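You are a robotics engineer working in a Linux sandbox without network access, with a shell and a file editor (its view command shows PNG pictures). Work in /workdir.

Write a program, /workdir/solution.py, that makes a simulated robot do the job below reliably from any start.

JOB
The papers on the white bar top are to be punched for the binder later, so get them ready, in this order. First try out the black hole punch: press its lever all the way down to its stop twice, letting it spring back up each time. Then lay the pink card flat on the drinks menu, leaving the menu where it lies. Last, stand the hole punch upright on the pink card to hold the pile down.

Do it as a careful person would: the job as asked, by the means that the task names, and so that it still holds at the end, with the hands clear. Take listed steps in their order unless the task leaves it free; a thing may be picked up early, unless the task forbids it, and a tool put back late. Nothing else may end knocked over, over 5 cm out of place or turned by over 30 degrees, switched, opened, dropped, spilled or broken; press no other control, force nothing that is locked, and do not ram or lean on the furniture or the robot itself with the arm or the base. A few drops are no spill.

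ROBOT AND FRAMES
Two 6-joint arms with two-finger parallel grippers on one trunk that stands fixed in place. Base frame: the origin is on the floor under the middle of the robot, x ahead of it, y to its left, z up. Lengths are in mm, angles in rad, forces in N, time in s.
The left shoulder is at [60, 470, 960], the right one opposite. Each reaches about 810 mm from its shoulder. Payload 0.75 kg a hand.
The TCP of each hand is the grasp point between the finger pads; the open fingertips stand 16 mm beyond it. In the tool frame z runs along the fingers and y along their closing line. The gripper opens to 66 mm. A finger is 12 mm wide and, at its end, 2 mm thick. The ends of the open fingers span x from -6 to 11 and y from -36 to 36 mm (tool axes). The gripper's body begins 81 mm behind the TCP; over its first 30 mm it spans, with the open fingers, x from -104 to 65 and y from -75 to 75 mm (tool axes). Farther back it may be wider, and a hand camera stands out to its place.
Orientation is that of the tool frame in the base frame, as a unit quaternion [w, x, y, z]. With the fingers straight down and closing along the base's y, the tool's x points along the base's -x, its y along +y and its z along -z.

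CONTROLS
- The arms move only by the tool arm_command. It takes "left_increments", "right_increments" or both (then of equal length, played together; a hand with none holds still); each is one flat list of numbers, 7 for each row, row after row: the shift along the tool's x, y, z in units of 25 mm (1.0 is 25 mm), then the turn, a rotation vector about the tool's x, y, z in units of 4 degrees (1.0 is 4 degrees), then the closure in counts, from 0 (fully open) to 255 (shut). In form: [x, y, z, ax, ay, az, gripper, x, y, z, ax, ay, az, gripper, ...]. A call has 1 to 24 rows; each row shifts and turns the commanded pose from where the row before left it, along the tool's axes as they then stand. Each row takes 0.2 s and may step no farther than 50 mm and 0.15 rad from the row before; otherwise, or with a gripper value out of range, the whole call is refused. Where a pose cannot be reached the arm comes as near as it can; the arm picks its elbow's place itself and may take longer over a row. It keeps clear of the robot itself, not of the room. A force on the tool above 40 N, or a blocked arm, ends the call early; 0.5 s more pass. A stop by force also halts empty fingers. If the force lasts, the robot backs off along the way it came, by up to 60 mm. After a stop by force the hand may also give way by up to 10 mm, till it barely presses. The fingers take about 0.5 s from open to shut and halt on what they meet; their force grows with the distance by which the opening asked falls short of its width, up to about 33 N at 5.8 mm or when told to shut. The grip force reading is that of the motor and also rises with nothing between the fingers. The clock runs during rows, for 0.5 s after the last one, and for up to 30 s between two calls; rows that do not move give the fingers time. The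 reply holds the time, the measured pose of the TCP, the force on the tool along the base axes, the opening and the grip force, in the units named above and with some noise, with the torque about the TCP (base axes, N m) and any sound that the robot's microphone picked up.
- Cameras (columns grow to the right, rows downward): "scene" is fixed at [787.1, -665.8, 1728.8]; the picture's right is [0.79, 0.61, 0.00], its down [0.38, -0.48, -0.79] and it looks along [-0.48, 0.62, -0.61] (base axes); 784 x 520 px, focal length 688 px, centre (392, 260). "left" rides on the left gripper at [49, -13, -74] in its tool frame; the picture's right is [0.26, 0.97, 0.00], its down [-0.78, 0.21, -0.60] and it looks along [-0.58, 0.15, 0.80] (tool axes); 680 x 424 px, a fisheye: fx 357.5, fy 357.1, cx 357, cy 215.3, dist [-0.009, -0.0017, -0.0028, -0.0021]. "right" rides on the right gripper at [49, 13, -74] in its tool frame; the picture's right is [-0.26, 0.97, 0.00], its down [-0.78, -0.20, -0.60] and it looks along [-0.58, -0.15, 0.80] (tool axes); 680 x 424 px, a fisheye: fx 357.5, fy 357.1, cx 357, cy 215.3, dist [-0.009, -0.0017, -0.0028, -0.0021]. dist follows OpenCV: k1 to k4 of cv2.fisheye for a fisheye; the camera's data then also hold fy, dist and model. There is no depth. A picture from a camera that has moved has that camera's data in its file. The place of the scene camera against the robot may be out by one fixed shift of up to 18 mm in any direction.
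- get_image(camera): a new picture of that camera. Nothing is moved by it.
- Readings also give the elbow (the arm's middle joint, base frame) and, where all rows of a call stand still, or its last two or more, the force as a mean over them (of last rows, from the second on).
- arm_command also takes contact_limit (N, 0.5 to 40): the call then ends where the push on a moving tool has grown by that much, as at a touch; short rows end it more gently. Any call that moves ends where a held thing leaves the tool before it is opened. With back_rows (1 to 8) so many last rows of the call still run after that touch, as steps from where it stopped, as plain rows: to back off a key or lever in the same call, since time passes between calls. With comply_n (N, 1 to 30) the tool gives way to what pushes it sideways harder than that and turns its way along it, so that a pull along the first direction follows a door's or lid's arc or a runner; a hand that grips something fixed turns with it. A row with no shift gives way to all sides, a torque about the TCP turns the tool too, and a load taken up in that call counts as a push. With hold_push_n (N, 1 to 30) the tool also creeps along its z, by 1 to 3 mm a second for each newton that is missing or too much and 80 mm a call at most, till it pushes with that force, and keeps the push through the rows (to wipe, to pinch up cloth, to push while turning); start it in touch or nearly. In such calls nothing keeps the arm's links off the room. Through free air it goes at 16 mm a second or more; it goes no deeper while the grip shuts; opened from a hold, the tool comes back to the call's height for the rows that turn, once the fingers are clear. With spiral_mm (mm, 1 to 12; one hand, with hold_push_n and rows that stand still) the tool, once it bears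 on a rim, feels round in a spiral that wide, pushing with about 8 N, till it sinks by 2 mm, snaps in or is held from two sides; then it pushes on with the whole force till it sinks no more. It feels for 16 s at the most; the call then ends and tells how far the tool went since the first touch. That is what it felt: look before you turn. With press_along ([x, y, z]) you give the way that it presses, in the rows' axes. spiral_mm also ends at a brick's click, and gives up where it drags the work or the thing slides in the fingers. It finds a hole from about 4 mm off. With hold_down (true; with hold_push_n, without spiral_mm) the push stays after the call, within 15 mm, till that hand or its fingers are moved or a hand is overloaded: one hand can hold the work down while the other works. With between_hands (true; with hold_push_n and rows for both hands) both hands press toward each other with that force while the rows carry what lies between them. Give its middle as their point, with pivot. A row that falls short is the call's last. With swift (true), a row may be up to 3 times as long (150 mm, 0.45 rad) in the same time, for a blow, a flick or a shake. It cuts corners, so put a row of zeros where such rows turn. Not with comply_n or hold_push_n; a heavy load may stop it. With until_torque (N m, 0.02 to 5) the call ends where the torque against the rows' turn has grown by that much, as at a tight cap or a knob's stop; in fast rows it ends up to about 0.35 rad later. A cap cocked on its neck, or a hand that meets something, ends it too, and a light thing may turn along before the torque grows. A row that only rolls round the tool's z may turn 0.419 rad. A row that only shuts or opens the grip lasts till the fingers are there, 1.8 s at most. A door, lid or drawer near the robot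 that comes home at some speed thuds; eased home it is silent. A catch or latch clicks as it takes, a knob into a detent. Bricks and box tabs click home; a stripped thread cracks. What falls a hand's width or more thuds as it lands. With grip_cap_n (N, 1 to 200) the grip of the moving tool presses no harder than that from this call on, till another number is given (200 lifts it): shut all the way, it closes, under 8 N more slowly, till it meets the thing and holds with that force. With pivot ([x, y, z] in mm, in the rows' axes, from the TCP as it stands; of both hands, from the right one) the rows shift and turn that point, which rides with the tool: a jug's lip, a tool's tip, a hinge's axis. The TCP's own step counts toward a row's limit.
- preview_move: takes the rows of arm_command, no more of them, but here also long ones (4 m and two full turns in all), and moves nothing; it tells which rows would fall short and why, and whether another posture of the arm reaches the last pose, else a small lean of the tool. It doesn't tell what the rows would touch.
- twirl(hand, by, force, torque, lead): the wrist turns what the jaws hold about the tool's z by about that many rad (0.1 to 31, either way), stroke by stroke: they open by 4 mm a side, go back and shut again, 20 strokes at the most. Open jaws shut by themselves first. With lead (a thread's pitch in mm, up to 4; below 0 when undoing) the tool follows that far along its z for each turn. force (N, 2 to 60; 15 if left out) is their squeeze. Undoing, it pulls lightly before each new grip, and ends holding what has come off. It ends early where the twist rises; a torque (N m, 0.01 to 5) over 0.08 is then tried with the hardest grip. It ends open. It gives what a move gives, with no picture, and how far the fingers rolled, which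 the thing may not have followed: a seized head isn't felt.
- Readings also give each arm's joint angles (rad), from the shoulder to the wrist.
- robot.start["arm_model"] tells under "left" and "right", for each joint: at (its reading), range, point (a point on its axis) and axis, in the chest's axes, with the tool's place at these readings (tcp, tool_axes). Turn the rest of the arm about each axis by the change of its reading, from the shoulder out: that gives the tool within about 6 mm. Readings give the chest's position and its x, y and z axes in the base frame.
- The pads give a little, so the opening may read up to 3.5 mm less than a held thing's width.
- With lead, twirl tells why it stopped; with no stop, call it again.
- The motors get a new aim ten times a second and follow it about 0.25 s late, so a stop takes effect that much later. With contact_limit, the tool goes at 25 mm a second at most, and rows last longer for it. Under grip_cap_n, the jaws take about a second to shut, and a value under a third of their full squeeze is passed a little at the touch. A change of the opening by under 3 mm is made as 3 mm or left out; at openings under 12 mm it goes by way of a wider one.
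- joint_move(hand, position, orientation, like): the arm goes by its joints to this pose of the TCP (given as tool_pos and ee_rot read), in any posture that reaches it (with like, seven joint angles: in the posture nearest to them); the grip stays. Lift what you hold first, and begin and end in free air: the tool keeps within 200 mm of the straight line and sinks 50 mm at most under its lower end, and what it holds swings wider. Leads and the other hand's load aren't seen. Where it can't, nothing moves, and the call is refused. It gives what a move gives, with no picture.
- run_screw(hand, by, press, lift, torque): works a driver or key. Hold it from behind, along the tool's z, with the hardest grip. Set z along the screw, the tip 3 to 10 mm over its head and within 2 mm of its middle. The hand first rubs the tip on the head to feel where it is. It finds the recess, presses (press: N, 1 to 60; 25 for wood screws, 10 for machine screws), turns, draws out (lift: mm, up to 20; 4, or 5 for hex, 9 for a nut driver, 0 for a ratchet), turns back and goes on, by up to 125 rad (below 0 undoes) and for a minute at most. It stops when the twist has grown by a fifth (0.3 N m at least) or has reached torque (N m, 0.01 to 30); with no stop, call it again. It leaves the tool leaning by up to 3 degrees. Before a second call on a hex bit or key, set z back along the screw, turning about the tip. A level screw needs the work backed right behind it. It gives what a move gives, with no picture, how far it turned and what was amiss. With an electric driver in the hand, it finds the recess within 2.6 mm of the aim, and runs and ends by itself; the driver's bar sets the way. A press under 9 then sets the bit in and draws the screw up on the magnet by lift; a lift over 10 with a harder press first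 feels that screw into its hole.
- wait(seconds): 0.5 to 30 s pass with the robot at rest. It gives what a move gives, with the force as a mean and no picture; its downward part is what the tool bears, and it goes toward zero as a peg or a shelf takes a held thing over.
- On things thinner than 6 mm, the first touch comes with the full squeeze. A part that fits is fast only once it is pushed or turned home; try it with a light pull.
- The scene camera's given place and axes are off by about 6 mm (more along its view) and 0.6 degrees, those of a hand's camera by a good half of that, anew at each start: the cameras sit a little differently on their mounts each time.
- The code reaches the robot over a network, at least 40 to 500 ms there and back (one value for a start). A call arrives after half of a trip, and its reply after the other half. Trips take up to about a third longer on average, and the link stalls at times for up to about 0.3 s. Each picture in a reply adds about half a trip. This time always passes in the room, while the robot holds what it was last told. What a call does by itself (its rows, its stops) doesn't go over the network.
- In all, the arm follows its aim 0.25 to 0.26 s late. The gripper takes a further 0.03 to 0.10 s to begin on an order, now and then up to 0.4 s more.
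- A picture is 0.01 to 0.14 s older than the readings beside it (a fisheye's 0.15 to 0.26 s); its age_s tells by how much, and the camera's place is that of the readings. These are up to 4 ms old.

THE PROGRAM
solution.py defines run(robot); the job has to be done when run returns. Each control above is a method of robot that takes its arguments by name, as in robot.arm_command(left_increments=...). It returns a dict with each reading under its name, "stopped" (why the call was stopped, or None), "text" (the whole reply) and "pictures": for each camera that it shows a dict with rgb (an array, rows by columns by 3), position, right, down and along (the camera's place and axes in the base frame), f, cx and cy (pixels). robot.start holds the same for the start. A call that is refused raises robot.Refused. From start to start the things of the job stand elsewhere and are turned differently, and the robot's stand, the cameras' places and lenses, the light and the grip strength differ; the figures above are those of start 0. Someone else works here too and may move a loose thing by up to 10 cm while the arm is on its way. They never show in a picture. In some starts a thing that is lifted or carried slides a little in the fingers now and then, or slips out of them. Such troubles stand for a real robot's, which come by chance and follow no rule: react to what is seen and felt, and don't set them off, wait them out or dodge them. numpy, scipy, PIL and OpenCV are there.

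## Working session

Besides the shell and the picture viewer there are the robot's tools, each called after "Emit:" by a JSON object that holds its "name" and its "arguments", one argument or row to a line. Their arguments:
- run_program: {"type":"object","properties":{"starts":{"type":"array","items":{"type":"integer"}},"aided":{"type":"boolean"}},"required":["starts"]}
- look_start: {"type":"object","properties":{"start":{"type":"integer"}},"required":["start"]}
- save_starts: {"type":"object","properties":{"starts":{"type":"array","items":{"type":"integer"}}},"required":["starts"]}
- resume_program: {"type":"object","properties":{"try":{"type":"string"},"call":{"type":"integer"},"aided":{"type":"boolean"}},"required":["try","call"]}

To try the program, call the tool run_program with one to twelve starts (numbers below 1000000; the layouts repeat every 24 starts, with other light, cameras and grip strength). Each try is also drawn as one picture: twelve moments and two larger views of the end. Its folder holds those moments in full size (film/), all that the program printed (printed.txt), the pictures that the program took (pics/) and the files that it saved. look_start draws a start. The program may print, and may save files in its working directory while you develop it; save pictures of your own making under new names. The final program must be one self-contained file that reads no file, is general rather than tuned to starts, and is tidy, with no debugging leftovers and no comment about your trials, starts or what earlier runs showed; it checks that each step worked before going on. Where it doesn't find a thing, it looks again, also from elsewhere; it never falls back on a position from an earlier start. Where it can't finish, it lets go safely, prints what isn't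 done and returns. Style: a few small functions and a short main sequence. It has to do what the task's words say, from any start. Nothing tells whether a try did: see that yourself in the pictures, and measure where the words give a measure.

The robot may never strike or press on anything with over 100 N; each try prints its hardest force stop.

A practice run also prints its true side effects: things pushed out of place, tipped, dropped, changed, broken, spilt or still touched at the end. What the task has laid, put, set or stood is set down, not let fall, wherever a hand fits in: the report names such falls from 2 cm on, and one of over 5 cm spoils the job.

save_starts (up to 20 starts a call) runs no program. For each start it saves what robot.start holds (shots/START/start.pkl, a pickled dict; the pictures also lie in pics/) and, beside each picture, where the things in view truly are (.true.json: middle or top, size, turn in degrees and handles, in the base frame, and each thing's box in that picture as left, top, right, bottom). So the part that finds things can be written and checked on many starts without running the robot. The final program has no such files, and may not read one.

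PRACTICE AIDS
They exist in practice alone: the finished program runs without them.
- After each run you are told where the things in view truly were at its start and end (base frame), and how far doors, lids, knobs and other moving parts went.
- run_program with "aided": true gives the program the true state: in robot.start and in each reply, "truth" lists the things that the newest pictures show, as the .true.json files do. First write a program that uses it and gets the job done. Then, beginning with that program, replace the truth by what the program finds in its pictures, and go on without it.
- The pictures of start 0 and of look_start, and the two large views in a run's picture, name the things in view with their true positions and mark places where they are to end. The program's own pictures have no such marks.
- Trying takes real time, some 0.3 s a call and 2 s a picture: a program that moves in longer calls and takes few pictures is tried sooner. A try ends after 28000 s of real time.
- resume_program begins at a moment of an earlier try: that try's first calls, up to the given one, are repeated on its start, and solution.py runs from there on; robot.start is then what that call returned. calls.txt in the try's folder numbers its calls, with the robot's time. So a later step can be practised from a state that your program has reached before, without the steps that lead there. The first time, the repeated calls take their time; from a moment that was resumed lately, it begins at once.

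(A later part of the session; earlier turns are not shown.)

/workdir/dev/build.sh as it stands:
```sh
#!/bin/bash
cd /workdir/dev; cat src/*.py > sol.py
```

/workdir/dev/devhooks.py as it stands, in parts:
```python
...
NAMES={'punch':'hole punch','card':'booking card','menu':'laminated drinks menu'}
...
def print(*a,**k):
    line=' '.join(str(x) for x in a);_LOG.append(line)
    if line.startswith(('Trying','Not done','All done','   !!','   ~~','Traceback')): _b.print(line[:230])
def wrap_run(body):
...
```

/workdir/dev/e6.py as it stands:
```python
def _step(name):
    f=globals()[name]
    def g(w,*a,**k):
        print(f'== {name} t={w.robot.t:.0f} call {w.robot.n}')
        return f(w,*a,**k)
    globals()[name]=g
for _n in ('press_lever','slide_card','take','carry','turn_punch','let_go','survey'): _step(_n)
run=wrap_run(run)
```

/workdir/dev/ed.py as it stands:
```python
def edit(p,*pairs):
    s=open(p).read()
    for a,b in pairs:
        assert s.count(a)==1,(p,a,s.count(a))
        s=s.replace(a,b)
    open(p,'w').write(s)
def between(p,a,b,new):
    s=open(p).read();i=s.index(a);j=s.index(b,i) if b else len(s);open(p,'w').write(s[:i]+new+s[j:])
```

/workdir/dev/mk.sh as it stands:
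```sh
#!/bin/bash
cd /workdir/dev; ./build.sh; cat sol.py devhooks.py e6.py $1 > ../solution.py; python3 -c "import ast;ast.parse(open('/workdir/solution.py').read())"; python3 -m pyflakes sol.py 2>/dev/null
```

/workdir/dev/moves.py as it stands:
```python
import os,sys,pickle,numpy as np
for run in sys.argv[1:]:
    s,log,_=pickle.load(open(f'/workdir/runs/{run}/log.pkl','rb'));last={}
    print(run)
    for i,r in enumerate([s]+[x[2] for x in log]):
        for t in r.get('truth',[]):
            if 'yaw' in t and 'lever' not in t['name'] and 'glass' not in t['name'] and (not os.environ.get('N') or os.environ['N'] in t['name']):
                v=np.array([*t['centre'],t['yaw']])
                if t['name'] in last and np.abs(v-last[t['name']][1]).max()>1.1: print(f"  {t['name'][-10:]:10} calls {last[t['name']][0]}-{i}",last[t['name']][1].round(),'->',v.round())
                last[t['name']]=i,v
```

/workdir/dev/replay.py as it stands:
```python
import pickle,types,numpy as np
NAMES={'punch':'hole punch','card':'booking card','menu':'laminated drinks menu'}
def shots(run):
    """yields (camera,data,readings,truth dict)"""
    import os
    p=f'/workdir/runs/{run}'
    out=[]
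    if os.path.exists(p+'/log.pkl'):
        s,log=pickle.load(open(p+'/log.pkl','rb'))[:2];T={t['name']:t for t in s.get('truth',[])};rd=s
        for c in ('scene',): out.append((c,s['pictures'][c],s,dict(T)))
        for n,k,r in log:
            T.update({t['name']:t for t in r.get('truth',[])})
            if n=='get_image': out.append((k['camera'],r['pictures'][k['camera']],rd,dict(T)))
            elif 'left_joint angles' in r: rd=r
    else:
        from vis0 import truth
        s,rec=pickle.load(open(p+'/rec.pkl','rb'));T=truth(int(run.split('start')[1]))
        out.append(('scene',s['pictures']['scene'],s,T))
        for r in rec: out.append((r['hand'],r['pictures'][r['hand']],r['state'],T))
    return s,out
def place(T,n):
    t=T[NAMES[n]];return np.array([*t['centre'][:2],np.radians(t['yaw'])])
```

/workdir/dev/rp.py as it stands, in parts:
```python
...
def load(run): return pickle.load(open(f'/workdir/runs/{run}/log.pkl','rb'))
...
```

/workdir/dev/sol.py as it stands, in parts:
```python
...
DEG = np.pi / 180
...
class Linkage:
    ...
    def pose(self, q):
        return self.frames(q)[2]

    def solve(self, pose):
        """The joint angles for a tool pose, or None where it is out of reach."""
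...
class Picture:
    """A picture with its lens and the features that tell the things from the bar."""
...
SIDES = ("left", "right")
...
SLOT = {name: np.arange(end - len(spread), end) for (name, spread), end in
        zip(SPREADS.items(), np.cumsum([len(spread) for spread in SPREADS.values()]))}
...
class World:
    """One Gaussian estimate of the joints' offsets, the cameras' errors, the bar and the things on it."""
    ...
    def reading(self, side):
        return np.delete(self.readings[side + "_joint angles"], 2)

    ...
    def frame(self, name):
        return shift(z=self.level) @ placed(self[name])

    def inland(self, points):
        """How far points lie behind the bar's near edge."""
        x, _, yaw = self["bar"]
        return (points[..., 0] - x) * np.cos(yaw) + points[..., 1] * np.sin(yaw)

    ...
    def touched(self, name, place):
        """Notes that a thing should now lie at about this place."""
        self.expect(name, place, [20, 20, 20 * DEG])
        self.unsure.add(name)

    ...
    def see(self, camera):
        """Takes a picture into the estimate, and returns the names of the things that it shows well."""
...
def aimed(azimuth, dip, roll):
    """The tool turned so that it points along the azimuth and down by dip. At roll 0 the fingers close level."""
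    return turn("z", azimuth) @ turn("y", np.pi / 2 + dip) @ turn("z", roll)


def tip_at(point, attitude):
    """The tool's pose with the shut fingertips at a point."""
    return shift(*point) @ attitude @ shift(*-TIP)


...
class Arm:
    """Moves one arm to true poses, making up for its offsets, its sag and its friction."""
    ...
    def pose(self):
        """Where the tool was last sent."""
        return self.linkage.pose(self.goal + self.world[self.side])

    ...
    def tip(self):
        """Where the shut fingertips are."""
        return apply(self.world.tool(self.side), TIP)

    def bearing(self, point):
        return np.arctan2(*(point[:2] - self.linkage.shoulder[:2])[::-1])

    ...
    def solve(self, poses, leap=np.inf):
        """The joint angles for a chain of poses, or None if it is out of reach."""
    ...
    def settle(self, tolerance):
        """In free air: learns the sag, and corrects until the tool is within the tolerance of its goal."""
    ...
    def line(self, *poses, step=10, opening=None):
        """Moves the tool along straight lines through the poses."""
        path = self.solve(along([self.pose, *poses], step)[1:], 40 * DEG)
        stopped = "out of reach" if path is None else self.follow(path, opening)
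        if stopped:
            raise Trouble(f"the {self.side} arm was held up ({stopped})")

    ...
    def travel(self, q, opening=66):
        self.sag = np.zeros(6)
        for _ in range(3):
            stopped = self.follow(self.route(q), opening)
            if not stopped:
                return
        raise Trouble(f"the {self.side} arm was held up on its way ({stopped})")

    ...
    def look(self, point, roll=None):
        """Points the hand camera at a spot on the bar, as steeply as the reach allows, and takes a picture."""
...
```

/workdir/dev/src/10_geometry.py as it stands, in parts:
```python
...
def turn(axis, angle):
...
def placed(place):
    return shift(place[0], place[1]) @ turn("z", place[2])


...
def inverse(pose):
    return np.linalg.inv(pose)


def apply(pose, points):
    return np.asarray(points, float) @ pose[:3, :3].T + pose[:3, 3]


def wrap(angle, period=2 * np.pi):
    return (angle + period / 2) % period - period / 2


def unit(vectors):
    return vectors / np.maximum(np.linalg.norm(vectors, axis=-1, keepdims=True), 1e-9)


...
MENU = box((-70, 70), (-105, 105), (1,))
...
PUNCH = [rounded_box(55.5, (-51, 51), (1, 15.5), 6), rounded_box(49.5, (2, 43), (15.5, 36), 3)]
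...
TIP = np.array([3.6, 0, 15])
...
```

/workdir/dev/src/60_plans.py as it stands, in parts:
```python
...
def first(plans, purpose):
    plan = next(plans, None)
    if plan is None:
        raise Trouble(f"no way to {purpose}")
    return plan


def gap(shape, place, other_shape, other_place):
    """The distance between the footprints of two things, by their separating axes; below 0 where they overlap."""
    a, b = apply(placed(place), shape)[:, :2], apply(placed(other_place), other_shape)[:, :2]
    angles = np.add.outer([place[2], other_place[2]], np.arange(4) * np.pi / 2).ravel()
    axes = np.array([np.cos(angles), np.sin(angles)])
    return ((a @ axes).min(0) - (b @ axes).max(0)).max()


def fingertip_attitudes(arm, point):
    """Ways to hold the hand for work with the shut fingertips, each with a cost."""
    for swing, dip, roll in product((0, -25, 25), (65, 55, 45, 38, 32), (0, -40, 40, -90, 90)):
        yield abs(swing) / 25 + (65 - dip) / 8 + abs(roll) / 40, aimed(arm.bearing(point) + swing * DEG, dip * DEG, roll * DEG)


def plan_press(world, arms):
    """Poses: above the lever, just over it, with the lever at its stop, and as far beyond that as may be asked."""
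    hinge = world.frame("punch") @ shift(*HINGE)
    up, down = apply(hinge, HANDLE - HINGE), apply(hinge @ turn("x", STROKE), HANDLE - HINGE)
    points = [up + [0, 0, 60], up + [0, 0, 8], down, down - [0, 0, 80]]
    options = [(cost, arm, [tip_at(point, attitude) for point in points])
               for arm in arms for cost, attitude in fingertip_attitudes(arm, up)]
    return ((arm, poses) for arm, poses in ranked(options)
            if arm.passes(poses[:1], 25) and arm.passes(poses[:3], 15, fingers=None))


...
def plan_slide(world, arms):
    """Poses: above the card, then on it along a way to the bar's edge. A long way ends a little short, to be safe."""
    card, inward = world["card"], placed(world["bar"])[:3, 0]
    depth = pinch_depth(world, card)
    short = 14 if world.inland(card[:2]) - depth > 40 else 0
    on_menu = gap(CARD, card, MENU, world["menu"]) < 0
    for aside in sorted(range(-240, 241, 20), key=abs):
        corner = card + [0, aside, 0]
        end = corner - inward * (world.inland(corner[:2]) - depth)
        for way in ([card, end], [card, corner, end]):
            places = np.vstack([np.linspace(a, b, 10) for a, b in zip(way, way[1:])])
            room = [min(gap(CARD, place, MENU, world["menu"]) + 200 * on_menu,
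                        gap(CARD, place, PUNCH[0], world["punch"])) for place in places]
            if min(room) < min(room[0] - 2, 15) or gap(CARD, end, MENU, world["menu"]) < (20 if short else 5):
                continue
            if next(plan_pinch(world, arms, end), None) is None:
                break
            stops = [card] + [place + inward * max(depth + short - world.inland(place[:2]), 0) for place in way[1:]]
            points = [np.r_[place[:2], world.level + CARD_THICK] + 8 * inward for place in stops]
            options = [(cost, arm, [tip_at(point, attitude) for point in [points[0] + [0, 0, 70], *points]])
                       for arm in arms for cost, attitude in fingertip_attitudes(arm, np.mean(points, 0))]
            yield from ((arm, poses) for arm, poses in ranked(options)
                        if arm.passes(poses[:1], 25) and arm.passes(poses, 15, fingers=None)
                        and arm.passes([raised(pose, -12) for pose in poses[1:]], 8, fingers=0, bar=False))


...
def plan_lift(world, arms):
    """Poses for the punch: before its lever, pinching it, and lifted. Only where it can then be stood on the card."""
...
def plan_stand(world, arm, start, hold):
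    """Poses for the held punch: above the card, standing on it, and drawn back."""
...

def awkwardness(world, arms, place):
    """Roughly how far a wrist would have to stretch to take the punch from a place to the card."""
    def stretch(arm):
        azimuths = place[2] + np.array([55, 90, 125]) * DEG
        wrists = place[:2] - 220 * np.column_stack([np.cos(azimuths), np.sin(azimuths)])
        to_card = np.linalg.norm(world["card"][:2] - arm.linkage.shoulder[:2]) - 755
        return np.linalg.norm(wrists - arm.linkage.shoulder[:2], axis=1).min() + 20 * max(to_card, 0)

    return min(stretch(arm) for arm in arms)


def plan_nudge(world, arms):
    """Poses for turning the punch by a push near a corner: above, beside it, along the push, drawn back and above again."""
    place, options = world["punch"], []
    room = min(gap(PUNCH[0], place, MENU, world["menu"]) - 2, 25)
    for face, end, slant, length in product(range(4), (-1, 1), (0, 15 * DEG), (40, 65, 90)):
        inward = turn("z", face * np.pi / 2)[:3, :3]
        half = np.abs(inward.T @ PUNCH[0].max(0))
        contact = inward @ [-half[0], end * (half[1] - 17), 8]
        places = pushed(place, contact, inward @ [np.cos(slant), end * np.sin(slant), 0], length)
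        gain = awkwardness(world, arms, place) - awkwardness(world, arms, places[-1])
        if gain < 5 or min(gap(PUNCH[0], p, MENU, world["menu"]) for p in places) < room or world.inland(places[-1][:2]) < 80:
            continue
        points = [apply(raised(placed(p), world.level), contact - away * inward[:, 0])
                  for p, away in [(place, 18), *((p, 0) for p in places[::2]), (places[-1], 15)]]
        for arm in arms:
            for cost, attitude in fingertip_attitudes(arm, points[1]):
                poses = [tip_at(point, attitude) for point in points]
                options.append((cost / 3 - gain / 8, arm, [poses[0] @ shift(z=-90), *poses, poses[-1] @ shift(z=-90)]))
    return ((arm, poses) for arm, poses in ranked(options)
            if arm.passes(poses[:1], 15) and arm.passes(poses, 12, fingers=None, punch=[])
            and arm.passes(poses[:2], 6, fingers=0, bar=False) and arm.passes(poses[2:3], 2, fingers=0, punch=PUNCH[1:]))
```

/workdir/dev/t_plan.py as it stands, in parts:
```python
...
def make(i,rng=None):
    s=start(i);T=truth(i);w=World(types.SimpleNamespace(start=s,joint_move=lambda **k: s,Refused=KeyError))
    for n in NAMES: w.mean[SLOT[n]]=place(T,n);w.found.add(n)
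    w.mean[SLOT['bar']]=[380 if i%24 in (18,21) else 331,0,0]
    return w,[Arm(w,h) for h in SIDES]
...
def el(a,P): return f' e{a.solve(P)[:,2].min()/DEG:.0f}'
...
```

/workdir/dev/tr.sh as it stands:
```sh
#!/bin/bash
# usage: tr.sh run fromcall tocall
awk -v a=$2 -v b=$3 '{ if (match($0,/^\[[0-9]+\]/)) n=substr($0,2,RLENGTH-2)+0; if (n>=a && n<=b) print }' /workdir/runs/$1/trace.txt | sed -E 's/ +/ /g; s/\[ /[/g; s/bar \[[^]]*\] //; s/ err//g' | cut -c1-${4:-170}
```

View /tmp/shot.png

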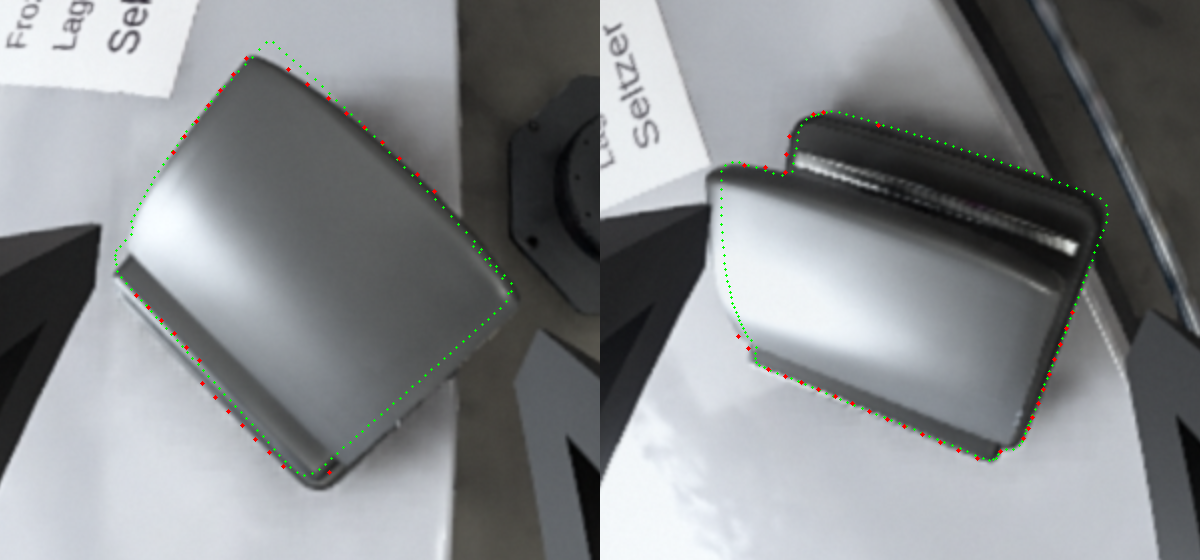

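```bash
cd /workdir/dev; export OMP_NUM_THREADS=1; cat t_plan.py; for r in $(ls ../runs | grep -v 010_); do [ -f ../runs/$r/log.pkl ] && N=punch python3 moves.py $r 2>/dev/null | head -2 | tr '\n' ' '; echo; done | grep punch | cut -c1-140
```

```text
import sys,time
from sol import *
from replay import *
from vis0 import start,truth
np.set_printoptions(suppress=True,linewidth=200,precision=0)
def make(i,rng=None):
    s=start(i);T=truth(i);w=World(types.SimpleNamespace(start=s,joint_move=lambda **k: s,Refused=KeyError))
    for n in NAMES: w.mean[SLOT[n]]=place(T,n);w.found.add(n)
    w.mean[SLOT['bar']]=[380 if i%24 in (18,21) else 331,0,0]
    return w,[Arm(w,h) for h in SIDES]
def att(p): return f'az{np.arctan2(p[1,2],p[0,2])/DEG:.0f} d{-np.arcsin(p[2,2])/DEG:.0f}'
def el(a,P): return f' e{a.solve(P)[:,2].min()/DEG:.0f}'
def simulate(w,arms):
    o=[]
    try:
        a,P=first(plan_press(w,arms),'press');o.append(f'press {a.side[0]} {att(P[1])}'+el(a,P))
        for k in range(4):
            c=w['card']
            if w.inland(c[:2])<=pinch_depth(w,c)+6 and next(plan_pinch(w,arms),None): break
            a,P=first(plan_slide(w,arms),'slide');d=(P[-1]-P[1])[:2,3];w.mean[SLOT['card'][:2]]+=d
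            if k==0: o.append(f'slide {a.side[0]} {att(P[1])}'+el(a,P))
        a,P=first(plan_pinch(w,arms),'pinch');hold=inverse(P[1])@w.frame('card')
        a,P=first(plan_lay(w,a,P[2],hold),'lay');o.append(f'lay {att(P[2])}'+el(a,P))
        C=P[1]@hold
        w.mean[SLOT['card']]=[C[0,3],C[1,3],np.arctan2(C[1,0],C[0,0])]
        for k in range(7):
            pl=next(plan_lift(w,arms),None)
            if pl: break
            a,P=first(plan_nudge(w,arms),'nudge');d0=(P[2]-P[1])[:2,3];d1=(P[-3]-P[-2])[:2,3];dy=wrap(np.arctan2(d1[1],d1[0])-np.arctan2(d0[1],d0[0]));c=apply(inverse(w.frame('punch')),apply(P[2],TIP));e=np.r_[apply(P[-3],TIP)[:2]-apply(turn('z',w['punch'][2]+dy),c)[:2],w['punch'][2]+dy]
            o.append(f'nudge {a.side[0]} {(e-w["punch"])/[1,1,DEG]}');w.mean[SLOT['punch']]=e
        a,P=pl;o.append(f'lift {a.side[0]} {att(P[1])} sw{wrap(np.arctan2(P[1][1,2],P[1][0,2])-w["punch"][2]-np.pi/2)/DEG:.0f}'+el(a,P))
        a,P=first(plan_stand(w,a,P[2],inverse(P[1])@w.frame('punch')),'stand');o.append(f'stand {att(P[1])}'+el(a,P))
    except (Trouble,TypeError) as e: o.append('FAIL '+str(e))
    return o
if __name__=='__main__':
    for i in (map(int,sys.argv[1:]) if sys.argv[1:] else range(24)):
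        t=time.time();print(i,' | '.join(simulate(*make(i))),round(time.time()-t,1),flush=True)
006_start0   hole punch calls 30-31 [ 527.  128. 1054. -122.] -> [ 530.  139. 1054. -120.] 
006_start3   hole punch calls 54-55 [ 501.  314. 1054. -112.] -> [ 503.  314. 1054. -112.] 
007_start3   hole punch calls 129-130 [ 501.  314. 1055. -112.] -> [ 503.  314. 1065. -112.] 
008_start0   hole punch calls 130-131 [ 527.  128. 1055. -122.] -> [ 528.  126. 1062. -122.] 
008_start1   hole punch calls 29-30 [ 633.  265. 1054.  -68.] -> [ 694.  257. 1054.  -74.] 
008_start2   hole punch calls 128-129 [ 515.  301. 1054.   45.] -> [ 526.  310. 1054.   38.] 
008_start5   hole punch calls 107-108 [ 460.  296. 1054.   40.] -> [ 470.  307. 1054.   32.] 
008_start7   hole punch calls 146-147 [ 511.   30. 1054.   14.] -> [ 511.   29. 1056.   14.] 
008_start9   hole punch calls 123-124 [ 586.  164. 1054.   74.] -> [ 573.  143. 1054.   92.] 
```

```bash
cd /workdir/dev; export OMP_NUM_THREADS=1; cat > lay.py <<'E'
from t_plan import *
for i in range(24):
    w,a=make(i);print(i,*[f'{n} {w[n]/[1,1,DEG]}' for n in NAMES])
print(a[0].linkage.upper,a[0].linkage.fore,a[0].linkage.hand,a[0].linkage.shoulder,a[0].linkage.crook/DEG)
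E
python3 lay.py; for r in 008_start1 008_start2 008_start5 008_start9 006_start0 006_start3; do N=punch python3 moves.py $r | head -3; grep -h "truly, at the start" ../runs/$r/printed.txt | head -1; done; head -5 ../runs/008_start1/printed.txt | cut -c1-200
```

```text
0 punch [ 527.  128. -122.] card [ 457. -283.  -68.] menu [ 512. -102.   89.]
1 punch [633. 265. -68.] card [ 451. -191.   22.] menu [545.  31. -79.]
2 punch [516. 301.  45.] card [ 464. -237.   60.] menu [ 512.    3. -175.]
3 punch [ 501.  314. -112.] card [ 471. -188.   20.] menu [445.  48.  66.]
4 punch [ 588.  304. -156.] card [ 396. -202. -148.] menu [ 519.  -41. -102.]
5 punch [460. 296.  40.] card [ 419. -277.  109.] menu [432.  21. -80.]
6 punch [505. 167. -79.] card [ 410. -200. -144.] menu [488.   4.  93.]
7 punch [511.  30.  14.] card [ 463. -351. -135.] menu [ 450. -176.  -95.]
8 punch [381. 288. -85.] card [ 414. -213.  107.] menu [423.  58.  -6.]
9 punch [586. 164.  74.] card [ 448. -314.  -30.] menu [ 506. -100.  168.]
10 punch [533. 209.  -2.] card [ 513. -340.  117.] menu [ 557. -125.   91.]
11 punch [389. 217.   6.] card [ 460. -336.  155.] menu [499.  -8. -87.]
12 punch [508. 284. -95.] card [ 396. -234. -157.] menu [472. -43. -82.]
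13 punch [426. 277.   7.] card [ 597. -218.  -66.] menu [ 452.  -28. -173.]
14 punch [539. 312. 165.] card [ 523. -302.  151.] menu [526.   9. -99.]
15 punch [592. 232.  69.] card [ 546. -205.   74.] menu [ 436.   19. -112.]
16 punch [412. 221. 149.] card [ 381. -305. -107.] menu [465. -65. -76.]
17 punch [455. 130.  42.] card [ 619. -206.   -5.] menu [510. -31. -92.]
18 punch [436. 255. -44.] card [ 516. -125. -140.] menu [ 582.   83. -103.]
19 punch [436. 261. 105.] card [ 390. -238. -178.] menu [544.   4. 169.]
20 punch [484.  68. 100.] card [ 409. -427.  -29.] menu [ 454. -253.  -77.]
21 punch [488.  54. 124.] card [ 510. -362.   69.] menu [ 523. -192.   84.]
22 punch [388. 167. -31.] card [ 527. -256.  -77.] menu [509. -41.  88.]
23 punch [510.  74.  96.] card [ 427. -440. -175.] menu [ 393. -152.  168.]
305.83794728581347 299.9741822224039 199.70360537556653 [ 60. 470. 960.] 11.227410325736479
008_start1
  hole punch calls 29-30 [ 633.  265. 1054.  -68.] -> [ 694.  257. 1054.  -74.]
  hole punch calls 151-152 [ 694.  257. 1055.  -74.] -> [ 693.  258. 1065.  -74.]
008_start2
  hole punch calls 128-129 [ 515.  301. 1054.   45.] -> [ 526.  310. 1054.   38.]
  hole punch calls 137-138 [ 526.  310. 1054.   38.] -> [ 536.  316. 1054.   33.]
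008_start5
  hole punch calls 107-108 [ 460.  296. 1054.   40.] -> [ 470.  307. 1054.   32.]
  hole punch calls 117-118 [ 470.  307. 1054.   32.] -> [ 483.  313. 1054.   25.]
008_start9
  hole punch calls 123-124 [ 586.  164. 1054.   74.] -> [ 573.  143. 1054.   92.]
  hole punch calls 132-133 [ 573.  143. 1054.   92.] -> [ 571.  121. 1054.  105.]
006_start0
  hole punch calls 30-31 [ 527.  128. 1054. -122.] -> [ 530.  139. 1054. -120.]
  hole punch calls 31-32 [ 530.  139. 1054. -120.] -> [ 541.  177. 1054. -114.]
006_start3
  hole punch calls 54-55 [ 501.  314. 1054. -112.] -> [ 503.  314. 1054. -112.]
Trying to press the punch's lever twice: the lever was not felt at its stop.
   !! stopped 139 stopped in row 4 (left hand): the force on the tool passed its limit at 40 N (the readings are from after the stop); the commanded pose is now the measured one | time_s: 244.1 left_t
Trying to stand the punch on the card: the left arm stopped on its way: stopped in row 4 (left hand): the force on the tool passed its limit at 40 N (the readings are from after the stop); the command
   !! stopped 140 stopped in row 4 (left hand): the force on the tool passed its limit at 40 N (the readings are from after the stop); the commanded pose is now the measured one | time_s: 245.5 left_t
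Trying to stand the punch on the card: the left arm stopped on its way: stopped in row 4 (left hand): the force on the tool passed its limit at 40 N (the readings are from after the stop); the command
```

```bash
cd /workdir/dev; export OMP_NUM_THREADS=1; python3 - <<'E'
from ed import *
p='src/60_plans.py'
between(p,'def awkwardness','def plan_nudge','''def awkwardness(world, arms, place):
    """Roughly how many pushes it takes until a hand can bring the punch from a place to the card at ease."""
    def pushes(arm):
        shoulder = arm.linkage.shoulder[:2]
        wrists = place[:2] - 220 * np.column_stack([np.cos(azimuths), np.sin(azimuths)]) - shoulder
        bends = np.abs(wrap(azimuths - np.arctan2(wrists[:, 1], wrists[:, 0]))) / DEG
        costs = excess(np.abs(turns), 35, 30) + excess(np.linalg.norm(wrists, axis=1), 500, 30) + excess(bends, 75, 15)
        return (costs.min() + excess(np.linalg.norm(place[:2] - shoulder), 600, 100)
                + excess(np.linalg.norm(world["card"][:2] - shoulder), 765, 4))

    turns = np.arange(-180, 180, 2)
    azimuths = place[2] + (90 + turns) * DEG
    return min(pushes(arm) for arm in arms)


''')
edit(p,('''    for face, end, slant, length in product(range(4), (-1, 1), (0, 15 * DEG), (40, 65, 90)):
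''','''    inland = min(world.inland(place[:2]), 80)
    for face, end, slant, length in product(range(4), (-1, 0, 1), (0, 15 * DEG), (40, 65, 90)):
'''),('''        if gain < 5 or min(gap(PUNCH[0], p, MENU, world["menu"]) for p in places) < room or world.inland(places[-1][:2]) < 80:
''','''        if gain < 0 or any(gap(PUNCH[0], p, MENU, world["menu"]) < room or world.inland(p[:2]) < inland for p in places[1:]):
'''),('cost / 3 - gain / 8','cost / 3 - 6 * gain'))
edit('src/10_geometry.py',('''def unit(vectors):''','''def excess(value, limit, scale):
    return np.maximum(value - limit, 0) / scale


def unit(vectors):'''))
E
./build.sh; cat > t_nudge.py <<'E'
from t_plan import *
def sim(i,seed):
    rng=np.random.default_rng(seed*100+i);w,arms=make(i);o=[]
    for _ in range(100):
        p=w['punch']+([*(rng.uniform(40,100)*unit(rng.normal(size=2))),rng.uniform(-.3,.3)] if seed else 0)
        if not seed or gap(PUNCH[0],p,MENU,w['menu'])>8 and w.inland(p[:2])>50: break
    w.mean[SLOT['punch']]=p;o.append(f'{p/[1,1,DEG]}')
    w.mean[SLOT['card']]=[*apply(placed(w['menu']),[0,-12,0])[:2],w['menu'][2]]
    try:
        first(plan_press(w,arms),'press')
        for k in range(9):
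            pl=next(plan_lift(w,arms),None)
            if pl: break
            a,P=first(plan_nudge(w,arms),'nudge');d0=(P[2]-P[1])[:2,3];d1=(P[-3]-P[-2])[:2,3];dy=wrap(np.arctan2(d1[1],d1[0])-np.arctan2(d0[1],d0[0]))*rng.uniform(.8,1.2);c=apply(inverse(w.frame('punch')),apply(P[2],TIP));e=np.r_[apply(P[-3],TIP)[:2]-apply(turn('z',w['punch'][2]+dy),c)[:2],w['punch'][2]+dy]
            o.append(f'{a.side[0]}{(e-w["punch"])/[1,1,DEG]}'+el(a,P));w.mean[SLOT['punch']]=e
        a,P=pl;o.append(f'lift {a.side[0]}'+el(a,P))
        a,P=first(plan_stand(w,a,P[2],inverse(P[1])@w.frame('punch')),'stand');o.append(el(a,P))
    except (Trouble,TypeError) as e: o.append(f'FAIL {e} at {w["punch"]/[1,1,DEG]}')
    return o
import re
for seed in map(int,sys.argv[1].split(',')):
    for i in (map(int,sys.argv[2:]) if sys.argv[2:] else range(24)):
        t=time.time();o=sim(i,seed)
        print(seed,i,re.sub(r'\[ ','[',re.sub(r'\.? +',' ',' '.join(o))).replace('.]',']'),round(time.time()-t),flush=True)
E
(python3 t_nudge.py 0,2,4 > /tmp/n0.txt &  python3 t_nudge.py 1,3,5 > /tmp/n1.txt; wait); grep '^0' /tmp/n0.txt; grep -h FAIL /tmp/n0.txt /tmp/n1.txt
```

```text
0 0 [527 128 -122] lift l e98 e48 0
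0 1 [633 265 -68] lift l e72 e67 0
0 2 [516 301 45] l[40 40 -34] e86 lift l e65 e68 1
0 3 [501 314 -112] lift l e121 e95 0
0 4 [588 304 -156] lift l e81 e56 0
0 5 [460 296 40] l[39 28 -42] e95 lift l e71 e81 1
0 6 [505 167 -79] lift l e88 e63 0
0 7 [511 30 14] lift r e48 e111 0
0 8 [381 288 -85] lift l e127 e84 0
0 9 [586 164 74] l[-10 -46 43] e69 l[-48 -26 36] e60 lift l e67 e53 2
0 10 [533 209 -2] lift l e51 e27 0
0 11 [389 217 6] lift l e64 e69 0
0 12 [508 284 -95] lift l e110 e64 0
0 13 [426 277 7] lift l e77 e76 0
0 14 [539 312 165] lift l e66 e63 0
0 15 [592 232 69] l[-15 -47 41] e72 l[-42 -18 44] e51 lift l e72 e90 3
0 16 [412 221 149] lift l e86 e68 0
0 17 [455 130 42] lift r e40 e72 0
0 18 [436 255 -44] lift l e98 e65 0
0 19 [436 261 105] lift l e54 e62 0
0 20 [484 68 100] l[-3 -66 -30] e64 r[-48 19 -38] e60 lift r e52 e98 3
0 21 [488 54 124] l[18 -58 -36] e63 l[2 -23 -18] e59 r[-35 23 -27] e59 lift r e49 e95 3
0 22 [388 167 -31] lift r e55 e67 0
0 23 [510 74 96] l[8 -49 41] e68 lift l e58 e57 2
4 15 [658 177 71] FAIL no way to press at [658 177 71] 0
1 9 [659 164 68] FAIL no way to press at [659 164 68] 0
3 9 [633 137 78] FAIL no way to press at [633 137 78] 0
5 9 [649 164 79] FAIL no way to press at [649 164 79] 0
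```

```bash
cd /workdir/dev; export OMP_NUM_THREADS=1; python3 - <<'E'
from ed import *
p='src/60_plans.py'
edit(p,('(65, 55, 45, 38, 32)','(65, 55, 45, 38, 32, 26)'),
('''    points = [up + [0, 0, 60], up + [0, 0, 8], down, down - [0, 0, 80]]
    options = [(cost, arm, [tip_at(point, attitude) for point in points])
               for arm in arms for cost, attitude in fingertip_attitudes(arm, up)]
''','''    points = [up + [0, 0, 8], down, down - [0, 0, 80]]
    options = [(cost, arm, [tip_at(point, attitude) for point in [up + [0, 0, 35] - 35 * attitude[:3, 2], *points]])
               for arm in arms for cost, attitude in fingertip_attitudes(arm, up)]
'''))
E
./build.sh; (python3 t_nudge.py 1,3,5,7,9,11,13,15 > /tmp/n0.txt &  python3 t_nudge.py 2,4,6,8,10,12,14,16 > /tmp/n1.txt; wait); grep -h FAIL /tmp/n0.txt /tmp/n1.txt; cat /tmp/n0.txt /tmp/n1.txt | awk '{n=gsub(/[lr]\[/,"&"); c[n]++} END {for (k in c) print k,c[k]}'; cat /tmp/n0.txt /tmp/n1.txt | awk '{n=gsub(/[lr]\[/,"&"); if (n>=4) print}'
```

```text
1 9 [659 164 68] l[-17 -48 39] e56 l[9 -41 24] e59 l[-22 -13 15] e36 FAIL no way to nudge at [628 62 146] 4
7 21 [546 32 139] l[-22 -52 39] e71 r[41 -5 24] e58 r[25 5 15] e63 FAIL no way to nudge at [591 -20 217] 3
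9 9 [641 106 78] l[-10 -24 15] e65 FAIL no way to nudge at [631 82 93] 1
4 15 [658 177 71] l[-12 -46 43] e60 l[14 -32 31] e59 FAIL no way to nudge at [660 99 145] 3
12 9 [642 147 65] l[-26 -52 33] e58 l[26 6 15] e50 l[5 -26 14] e61 l[-17 -11 19] e32 FAIL no way to nudge at [631 64 146] 4
16 9 [629 122 67] l[-17 -35 27] e61 l[22 -1 18] e49 l[7 -21 18] e61 FAIL no way to nudge at [641 65 131] 3
0 250
1 70
2 42
3 20
4 2
15 21 [555 52 140] l[-22 -52 39] e58 l[-5 -24 15] e55 r[24 2 16] e61 r[25 8 14] e64 lift r e32 e96 5
12 9 [642 147 65] l[-26 -52 33] e58 l[26 6 15] e50 l[5 -26 14] e61 l[-17 -11 19] e32 FAIL no way to nudge at [631 64 146] 4
```

```bash
cd /workdir/dev; export OMP_NUM_THREADS=1; python3 - <<'E'
from ed import *
p='src/60_plans.py'
edit(p,('if gain < 0 or','if gain < -1 or'),('- 2, 25)','- 2, 15)'),('(40, 65, 90)','(28, 45, 65, 90)'))
E
./build.sh; (python3 t_nudge.py 1,9,12,16 9; python3 t_nudge.py 7,15 21; python3 t_nudge.py 4 15;  python3 t_nudge.py 0 2 5 9 15 20 21 23)
```

```text
1 9 [659 164 68] l[-17 -48 39] e56 l[4 -29 17] e65 l[-47 -32 33] e36 lift l e60 e57 8
9 9 [641 106 78] l[-13 -40 24] e65 l[14 4 -14] e62 l[17 3 -11] e55 l[-7 -16 11] e62 l[15 1 -13] e60 FAIL no way to nudge at [667 59 75] 10
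12 9 [642 147 65] l[-26 -52 33] e58 l[-1 -17 12] e57 l[19 7 9] e44 l[-29 -16 32] e36 lift l e49 e57 9
16 9 [629 122 67] l[-19 -50 37] e61 l[17 7 11] e48 l[5 -15 13] e63 l[-14 -8 12] e42 l[16 -10 12] e64 lift l e31 e57 9
7 21 [546 32 139] l[-22 -52 39] e71 l[-4 -17 11] e70 r[42 2 24] e60 r[20 12 22] e61 lift r e56 e102 11
15 21 [555 52 140] l[-22 -52 39] e58 l[-5 -27 17] e70 r[27 4 18] e59 l[-27 -12 16] e43 lift r e66 e96 13
4 15 [658 177 71] l[-12 -46 43] e60 l[14 -32 31] e59 l[-15 -39 28] e60 lift l e58 e94 7
0 2 [516 301 45] l[40 40 -34] e86 lift l e65 e68 4
0 5 [460 296 40] l[39 28 -42] e95 lift l e71 e81 3
0 9 [586 164 74] l[-10 -46 43] e69 l[-48 -26 36] e60 lift l e67 e53 6
0 15 [592 232 69] l[-15 -47 41] e72 l[-42 -18 44] e51 lift l e72 e90 7
0 20 [484 68 100] l[-3 -66 -30] e64 r[-48 19 -38] e60 lift r e52 e98 9
0 21 [488 54 124] l[18 -58 -36] e63 l[-6 -31 -17] e59 r[-35 23 -27] e63 lift r e53 e95 9
0 23 [510 74 96] l[8 -49 41] e68 lift l e58 e57 5
```

```bash
cd /workdir/dev; cat e7.py | head -40; ./tr.sh 010_start0 88 97 150; sed -n 85,100p ../runs/010_start0/calls.txt | cut -c1-120
```

```text
def body(robot):
    w=World(robot);a=Arm(w,'left');w.mean[SLOT['bar']]=[331,0,0];L=a.linkage
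    def jm(q):
        P=L.pose(q);r=robot.joint_move(hand='left',position=P[:3,3].tolist(),orientation=np.roll(Rotation.from_matrix(P[:3,:3]).as_quat(),1).tolist(),like=np.insert(q,2,0).tolist())
        w.readings=r;a.aim=q.copy();a.goal=w.reading('left');_b.print('jm t',r['time_s'],'aim-q',((q-w.reading('left'))/DEG).round(2),r['stopped'],r['left_width'],'|',r['text'][-150:].replace('\n',' '))
    def go(q,step,ramp=False):
        n=int(np.abs(q-a.goal).max()/step)+1
        s=np.linspace(0,1,n+1)[1:]
        if ramp: s=np.linspace(0,1,int(n*1.5)+2)[1:];s=s*s*(3-2*s)
        g=a.goal.copy();st=a.follow([g+(q-g)*x for x in s]);r=w.readings
        _b.print('go',step,ramp,'t',r['time_s'],'stop',st and st[:18],'aim-q',((a.aim-w.reading('left'))/DEG).round(2),'F',r['left_ft_force'],round(np.linalg.norm(r['left_ft_force'])))
        if st: jm(a.goal-[0,1.5*DEG,0,0,0,0])
    jm(a.home)
    for el in (35,46,55):
        A=np.array([39,26+(35-el)*.5,el,5,76,122])*DEG;B=A+np.array([-10,-22,30,0,0,0])*DEG;A2=A+[0,4*DEG,-6*DEG,0,0,0]
        _b.print('elbow',el,'z',L.pose(A2)[2,3],L.pose(B)[2,3])
        for step,ramp in ((0.1,False),(0.1,True),(0.04,True)):
            go(A2,0.06);go(A,0.04);go(B,step,ramp)
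    jm(a.home);go(a.home+[0,-.1,0,0,0,0],.1)
run=wrap_run(body)
[88] t=172 see s emp punch [-0.2 -0.3 -0.5] card [-177.2 -180.8 -33.3] menu [1.1 0.5 0.5] lev 1039.2
[89] t=173 line r tip [502.3 -108.7 45. ] miss [0.2 -0.4 -1.6] dq [-0.1 0.1 -0. 0.6 -0. -0.3] F [0.6, 2.6, 5.8] w 1.2 32.9
[90] t=175 grip r tip [503.1 -108.8 44.8] miss [1.1 -0.5 -1.7] dq [-0.1 0.2 0. -0.2 -0. 0.3] F [0.4, 2.2, 5.2] w 24.2 0.0
[91] t=177 line r tip [499.9 -108.9 15.9] miss [-0.2 0. -1.8] dq [0.1 0. 0.3 -0.4 -0.2 0.7] F [-14.1, -12.3, -6.2] w 44.1 0.1
[92] t=182 line r tip [472.3 -117.1 76.3] miss [-0.1 0.4 -1.4] dq [0.3 0. 0.3 -0.8 -0.2 1. ] F [-12.5, -13.5, -10.3] w 44.1 0.1
[93] t=184 travel r tip [488.2 -141. 113.2] miss [-1.5 1.4 -2. ] dq [0.1 0.1 0.1 0.3 0.1 0.1] F [0.8, 0.3, -8.2] w 65.9 0.1
[94] t=184 see r cm punch [-0.1 -0.2 -0.4] card [1.1 1. 0. ] menu [2.3 0.6 0.6] lev 1039.2
[96] t=195 travel r tip [272.2 -475. 137. ] miss [-1.1 0.6 0.1] dq [0.3 -0.2 0.1 -0.1 0.1 0.3] F [7.2, 1.7, 7.2] w 65.9 0.0
85 162.7 s arm_command
86 166.0 s arm_command
87 171.5 s arm_command
88 171.7 s get_image
89 173.3 s arm_command
90 174.8 s arm_command
91 177.0 s arm_command
92 181.5 s arm_command
93 184.5 s arm_command
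94 184.7 s get_image
95 190.7 s arm_command
96 194.8 s arm_command
97 200.3 s arm_command
98 201.8 s arm_command
99 203.7 s arm_command
100 203.9 s get_image
```

```bash
cd /workdir/dev; cat > resume.py <<'E'
def resumed(robot,name,call,presses=2):
    s,log,states=pickle.load(open(f'/workdir/runs/{name}/log.pkl','rb'));robot.start=s;robot.n=0
    w=World(robot);home={h:w.reading(h) for h in SIDES};st=[x for x in states if x[0]>=call][0]
    w.mean,w.cov,w.found,w.unsure,w.presses=st[2].copy(),st[3].copy(),set(st[4]),set(),presses
    mounts={h:inverse(w.linkages[h].pose(home[h]))@Picture(s,h).given for h in SIDES}
    for n,k,r in log[:call]:
        if n!='get_image': w.readings=r
    arms=[Arm(w,h) for h in SIDES]
    for a in arms: a.home,a.mount=home[a.side],mounts[a.side];a.opening=round(w.readings[a.side+'_width'])
    return w,arms
def truth_now(w,tag):
    T={t['name']:t for t in w.robot.get_image(camera='scene')['truth']}
    _b.print(tag,*[f"{n} {np.r_[T[m]['centre'],T[m]['yaw']].round()}" for n,m in NAMES.items() if m in T])
E
cat > e8.py <<'E'
def body(robot):
    w,arms=resumed(robot,'010_start0',94);a=arms[1];truth_now(w,'start')
    for d in ([0,-40,0],[0,-35,0],[0,40,0],[0,35,0],[-50,0,0]):
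        p=np.r_[w['card'][:2],w.level+2.5];att=aimed(a.bearing(p),45*DEG,0)
        a.travel(a.linkage.solve(tip_at(p+[0,0,50],att)),0);a.line(tip_at(p+[0,0,8],att));a.settle(2)
        for depth in (10,15,20):
            a.line(tip_at(p-[0,0,depth],att))
            if a.tip[2]>apply(a.pose,TIP)[2]+6: break
        a.line(tip_at(p+d-[0,0,depth],att),tip_at(p+d+[0,0,40],att),step=8)
        w.touched('card',w['card']+d);w.touched('menu',w['menu']);a.look(w['card']);w.see('scene');truth_now(w,f'{d} depth {depth}')
run=wrap_run(body)
E
cat resume.py e8.py > /tmp/x.py; ./mk.sh /tmp/x.py
```

```text
(no output)
```

Emit:
{"name": "resume_program", "arguments": {
  "try": "010_start0",
  "call": 94,
  "aided": true
}}

```text
start 0: the program ran to its end; ended at 300 s after 53 calls; force stops 0; side effects: none; picture: runs/011_start0/film.png
truly, at the start (base frame, mm): hole punch lever middle [518.0, 134.0, 1093.0], turned to -0.0 degrees (shut 0.0, open 16.0); booking card middle [457.0, -283.0, 1036.0], turned -68.0 degrees; laminated drinks menu middle [512.0, -102.0, 1036.0], turned 89.0 degrees; hole punch middle [527.0, 128.0, 1054.0], turned -122.0 degrees; tall glass middle [735.0, -510.0, 1110.0], turned 180.0 degrees
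truly, at the end (base frame, mm): hole punch lever middle [518.0, 134.0, 1093.0], turned to -0.0 degrees (shut 0.0, open 16.0); booking card middle [532.0, -94.0, 1037.0], turned -38.0 degrees; laminated drinks menu middle [511.0, -104.0, 1036.0], turned 89.0 degrees; hole punch middle [527.0, 128.0, 1054.0], turned -122.0 degrees
truly, parts that move: hole punch lever turns from 0 (shut) to 16 (open) degrees: -0 at the start, -0 to 16 on the way, -0 at the end
start punch [ 527.  128. 1054. -122.] card [ 529.  -95. 1037.  -37.] menu [ 511. -102. 1036.   89.]
[0, -40, 0] depth 10 punch [ 527.  128. 1054. -122.] card [ 530.  -96. 1037.  -38.] menu [ 512. -104. 1036.   89.]
[0, -35, 0] depth 10 punch [ 527.  128. 1054. -122.] card [ 531.  -96. 1037.  -38.] menu [ 512. -104. 1036.   89.]
[0, 40, 0] depth 10 punch [ 527.  128. 1054. -122.] card [ 531.  -95. 1037.  -38.] menu [ 512. -104. 1036.   89.]
[0, 35, 0] depth 10 punch [ 527.  128. 1054. -122.] card [ 532.  -94. 1037.  -38.] menu [ 512. -104. 1036.   89.]
[-50, 0, 0] depth 10 punch [ 527.  128. 1054. -122.] card [ 532.  -94. 1037.  -38.] menu [ 511. -104. 1036.   89.]
```

```bash
cd /workdir/dev; ./tr.sh 011_start0 0 24 160; ./tr.sh 010_start0 62 67 160 | grep line
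```

```text
[4] t=192 travel r tip [529.6 -93.7 48.7] miss [-0.5 0.3 -3.8] dq [0. 0.2 0.1 0.2 0.2 0.1] F [-1.7, 0.2, 3.3] w 0.0 24.3
[5] t=194 line r tip [530.4 -94.4 9.5] miss [0.3 -0.4 -1. ] dq [-0.1 0.1 -0.2 0.3 0.3 0. ] F [3.7, 2.4, 6.0] w 0.0 24.0
[6] t=195 line r tip [532.5 -93.1 5.9] miss [2.4 0.9 13.4] dq [-0.1 -0.6 -0.8 0.2 -0.3 0.2] F [10.9, 8.6, 16.7] w 0.0 23.5
[7] t=198 line r tip [530.4 -134.8 40.7] miss [0.3 -0.8 -1.8] dq [0.1 0.1 0.2 -0.5 -0.1 0.5] F [-0.1, -0.6, -7.7] w 0.0 23.7
[9] t=205 travel r tip [494.3 -154.8 122.9] miss [-0.4 -0.8 -0.2] dq [-0. -0.1 0.1 -0.1 0.1 0.1] F [1.9, 2.8, -6.1] w 63.6 0.0
[10] t=205 see r cem punch [-0.1 -0.5 -0.5] card [0.3 0.9 0.6] menu [0.4 1.1 0.3] lev 1039.2
[11] t=205 see s cemp punch [-0. -0.6 -0.4] card [0.6 0.4 0.5] menu [0.7 0.5 0.2] lev 1039.1
[13] t=212 travel r tip [530.7 -97. 48.4] miss [0.1 -1.4 -4.1] dq [-0.1 0.1 0.3 -0. 0.1 -0.4] F [-1.0, -1.1, 3.7] w 0.0 25.5
[14] t=214 line r tip [530. -96.1 8.5] miss [-0.6 -0.5 -2. ] dq [0. -0. 0.4 -0. -0.2 -0.5] F [2.5, -0.2, 6.2] w 0.0 25.7
[16] t=216 line r tip [532.9 -92.5 4.8] miss [2.3 3.2 12.3] dq [0.1 -0.3 -1.1 -0.1 -0.2 0.4] F [10.5, 8.6, 15.4] w 0.0 25.5
[17] t=219 line r tip [531.5 -132.4 42. ] miss [0.8 -1.7 -0.5] dq [-0.1 0.1 -0.3 -0.3 0.5 0.7] F [0.1, -0.7, -8.5] w 0.0 25.4
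[19] t=226 travel r tip [494.8 -152.2 125.1] miss [-0.5 -1.5 2.1] dq [-0.1 -0.1 -0.4 0. 0.6 0.1] F [-2.8, -0.3, -8.1] w 65.9 0.2
[20] t=226 see r cem punch [0. -0.8 -0.5] card [0.1 1.2 0.6] menu [0.5 0.6 0.3] lev 1039.2
[21] t=226 see s cemp punch [0. -0.8 -0.4] card [0.3 0.8 0.5] menu [0.7 0.1 0.2] lev 1039.1
[23] t=234 travel r tip [531.7 -96.5 47.5] miss [0.5 -1.3 -5. ] dq [-0.1 0.3 0.2 0. 0.2 -0.4] F [1.3, 0.4, 4.4] w 0.0 26.1
[24] t=235 line r tip [530.6 -97.2 7.9] miss [-0.6 -2. -2.6] dq [-0.1 -0.1 0.5 0.1 0.1 -0.4] F [2.8, 2.3, 6.6] w 0.0 26.1
[63] t=114 line r tip [465.7 -281.6 12.7] miss [-1.2 -0.8 3.3] dq [-0.1 -0.3 -0.2 0.1 0.5 -0.2] F [7.1, 5.8, 6.8] w 0.0 25.7
[66] t=117 line r tip [467. -281.3 2. ] miss [0.1 -0.5 10.5] dq [-0.1 -1. -0.5 0.2 0.2 -0.2] F [3.3, 3.0, 18.7] w 0.0 25.8
[67] t=122 line r tip [372.1 -280.1 43.4] miss [-2.7 1.1 1.9] dq [0.4 -0.5 0.2 0. -0. -0.2] F [-3.4, -0.7, -7.9] w 0.0 26.0
```

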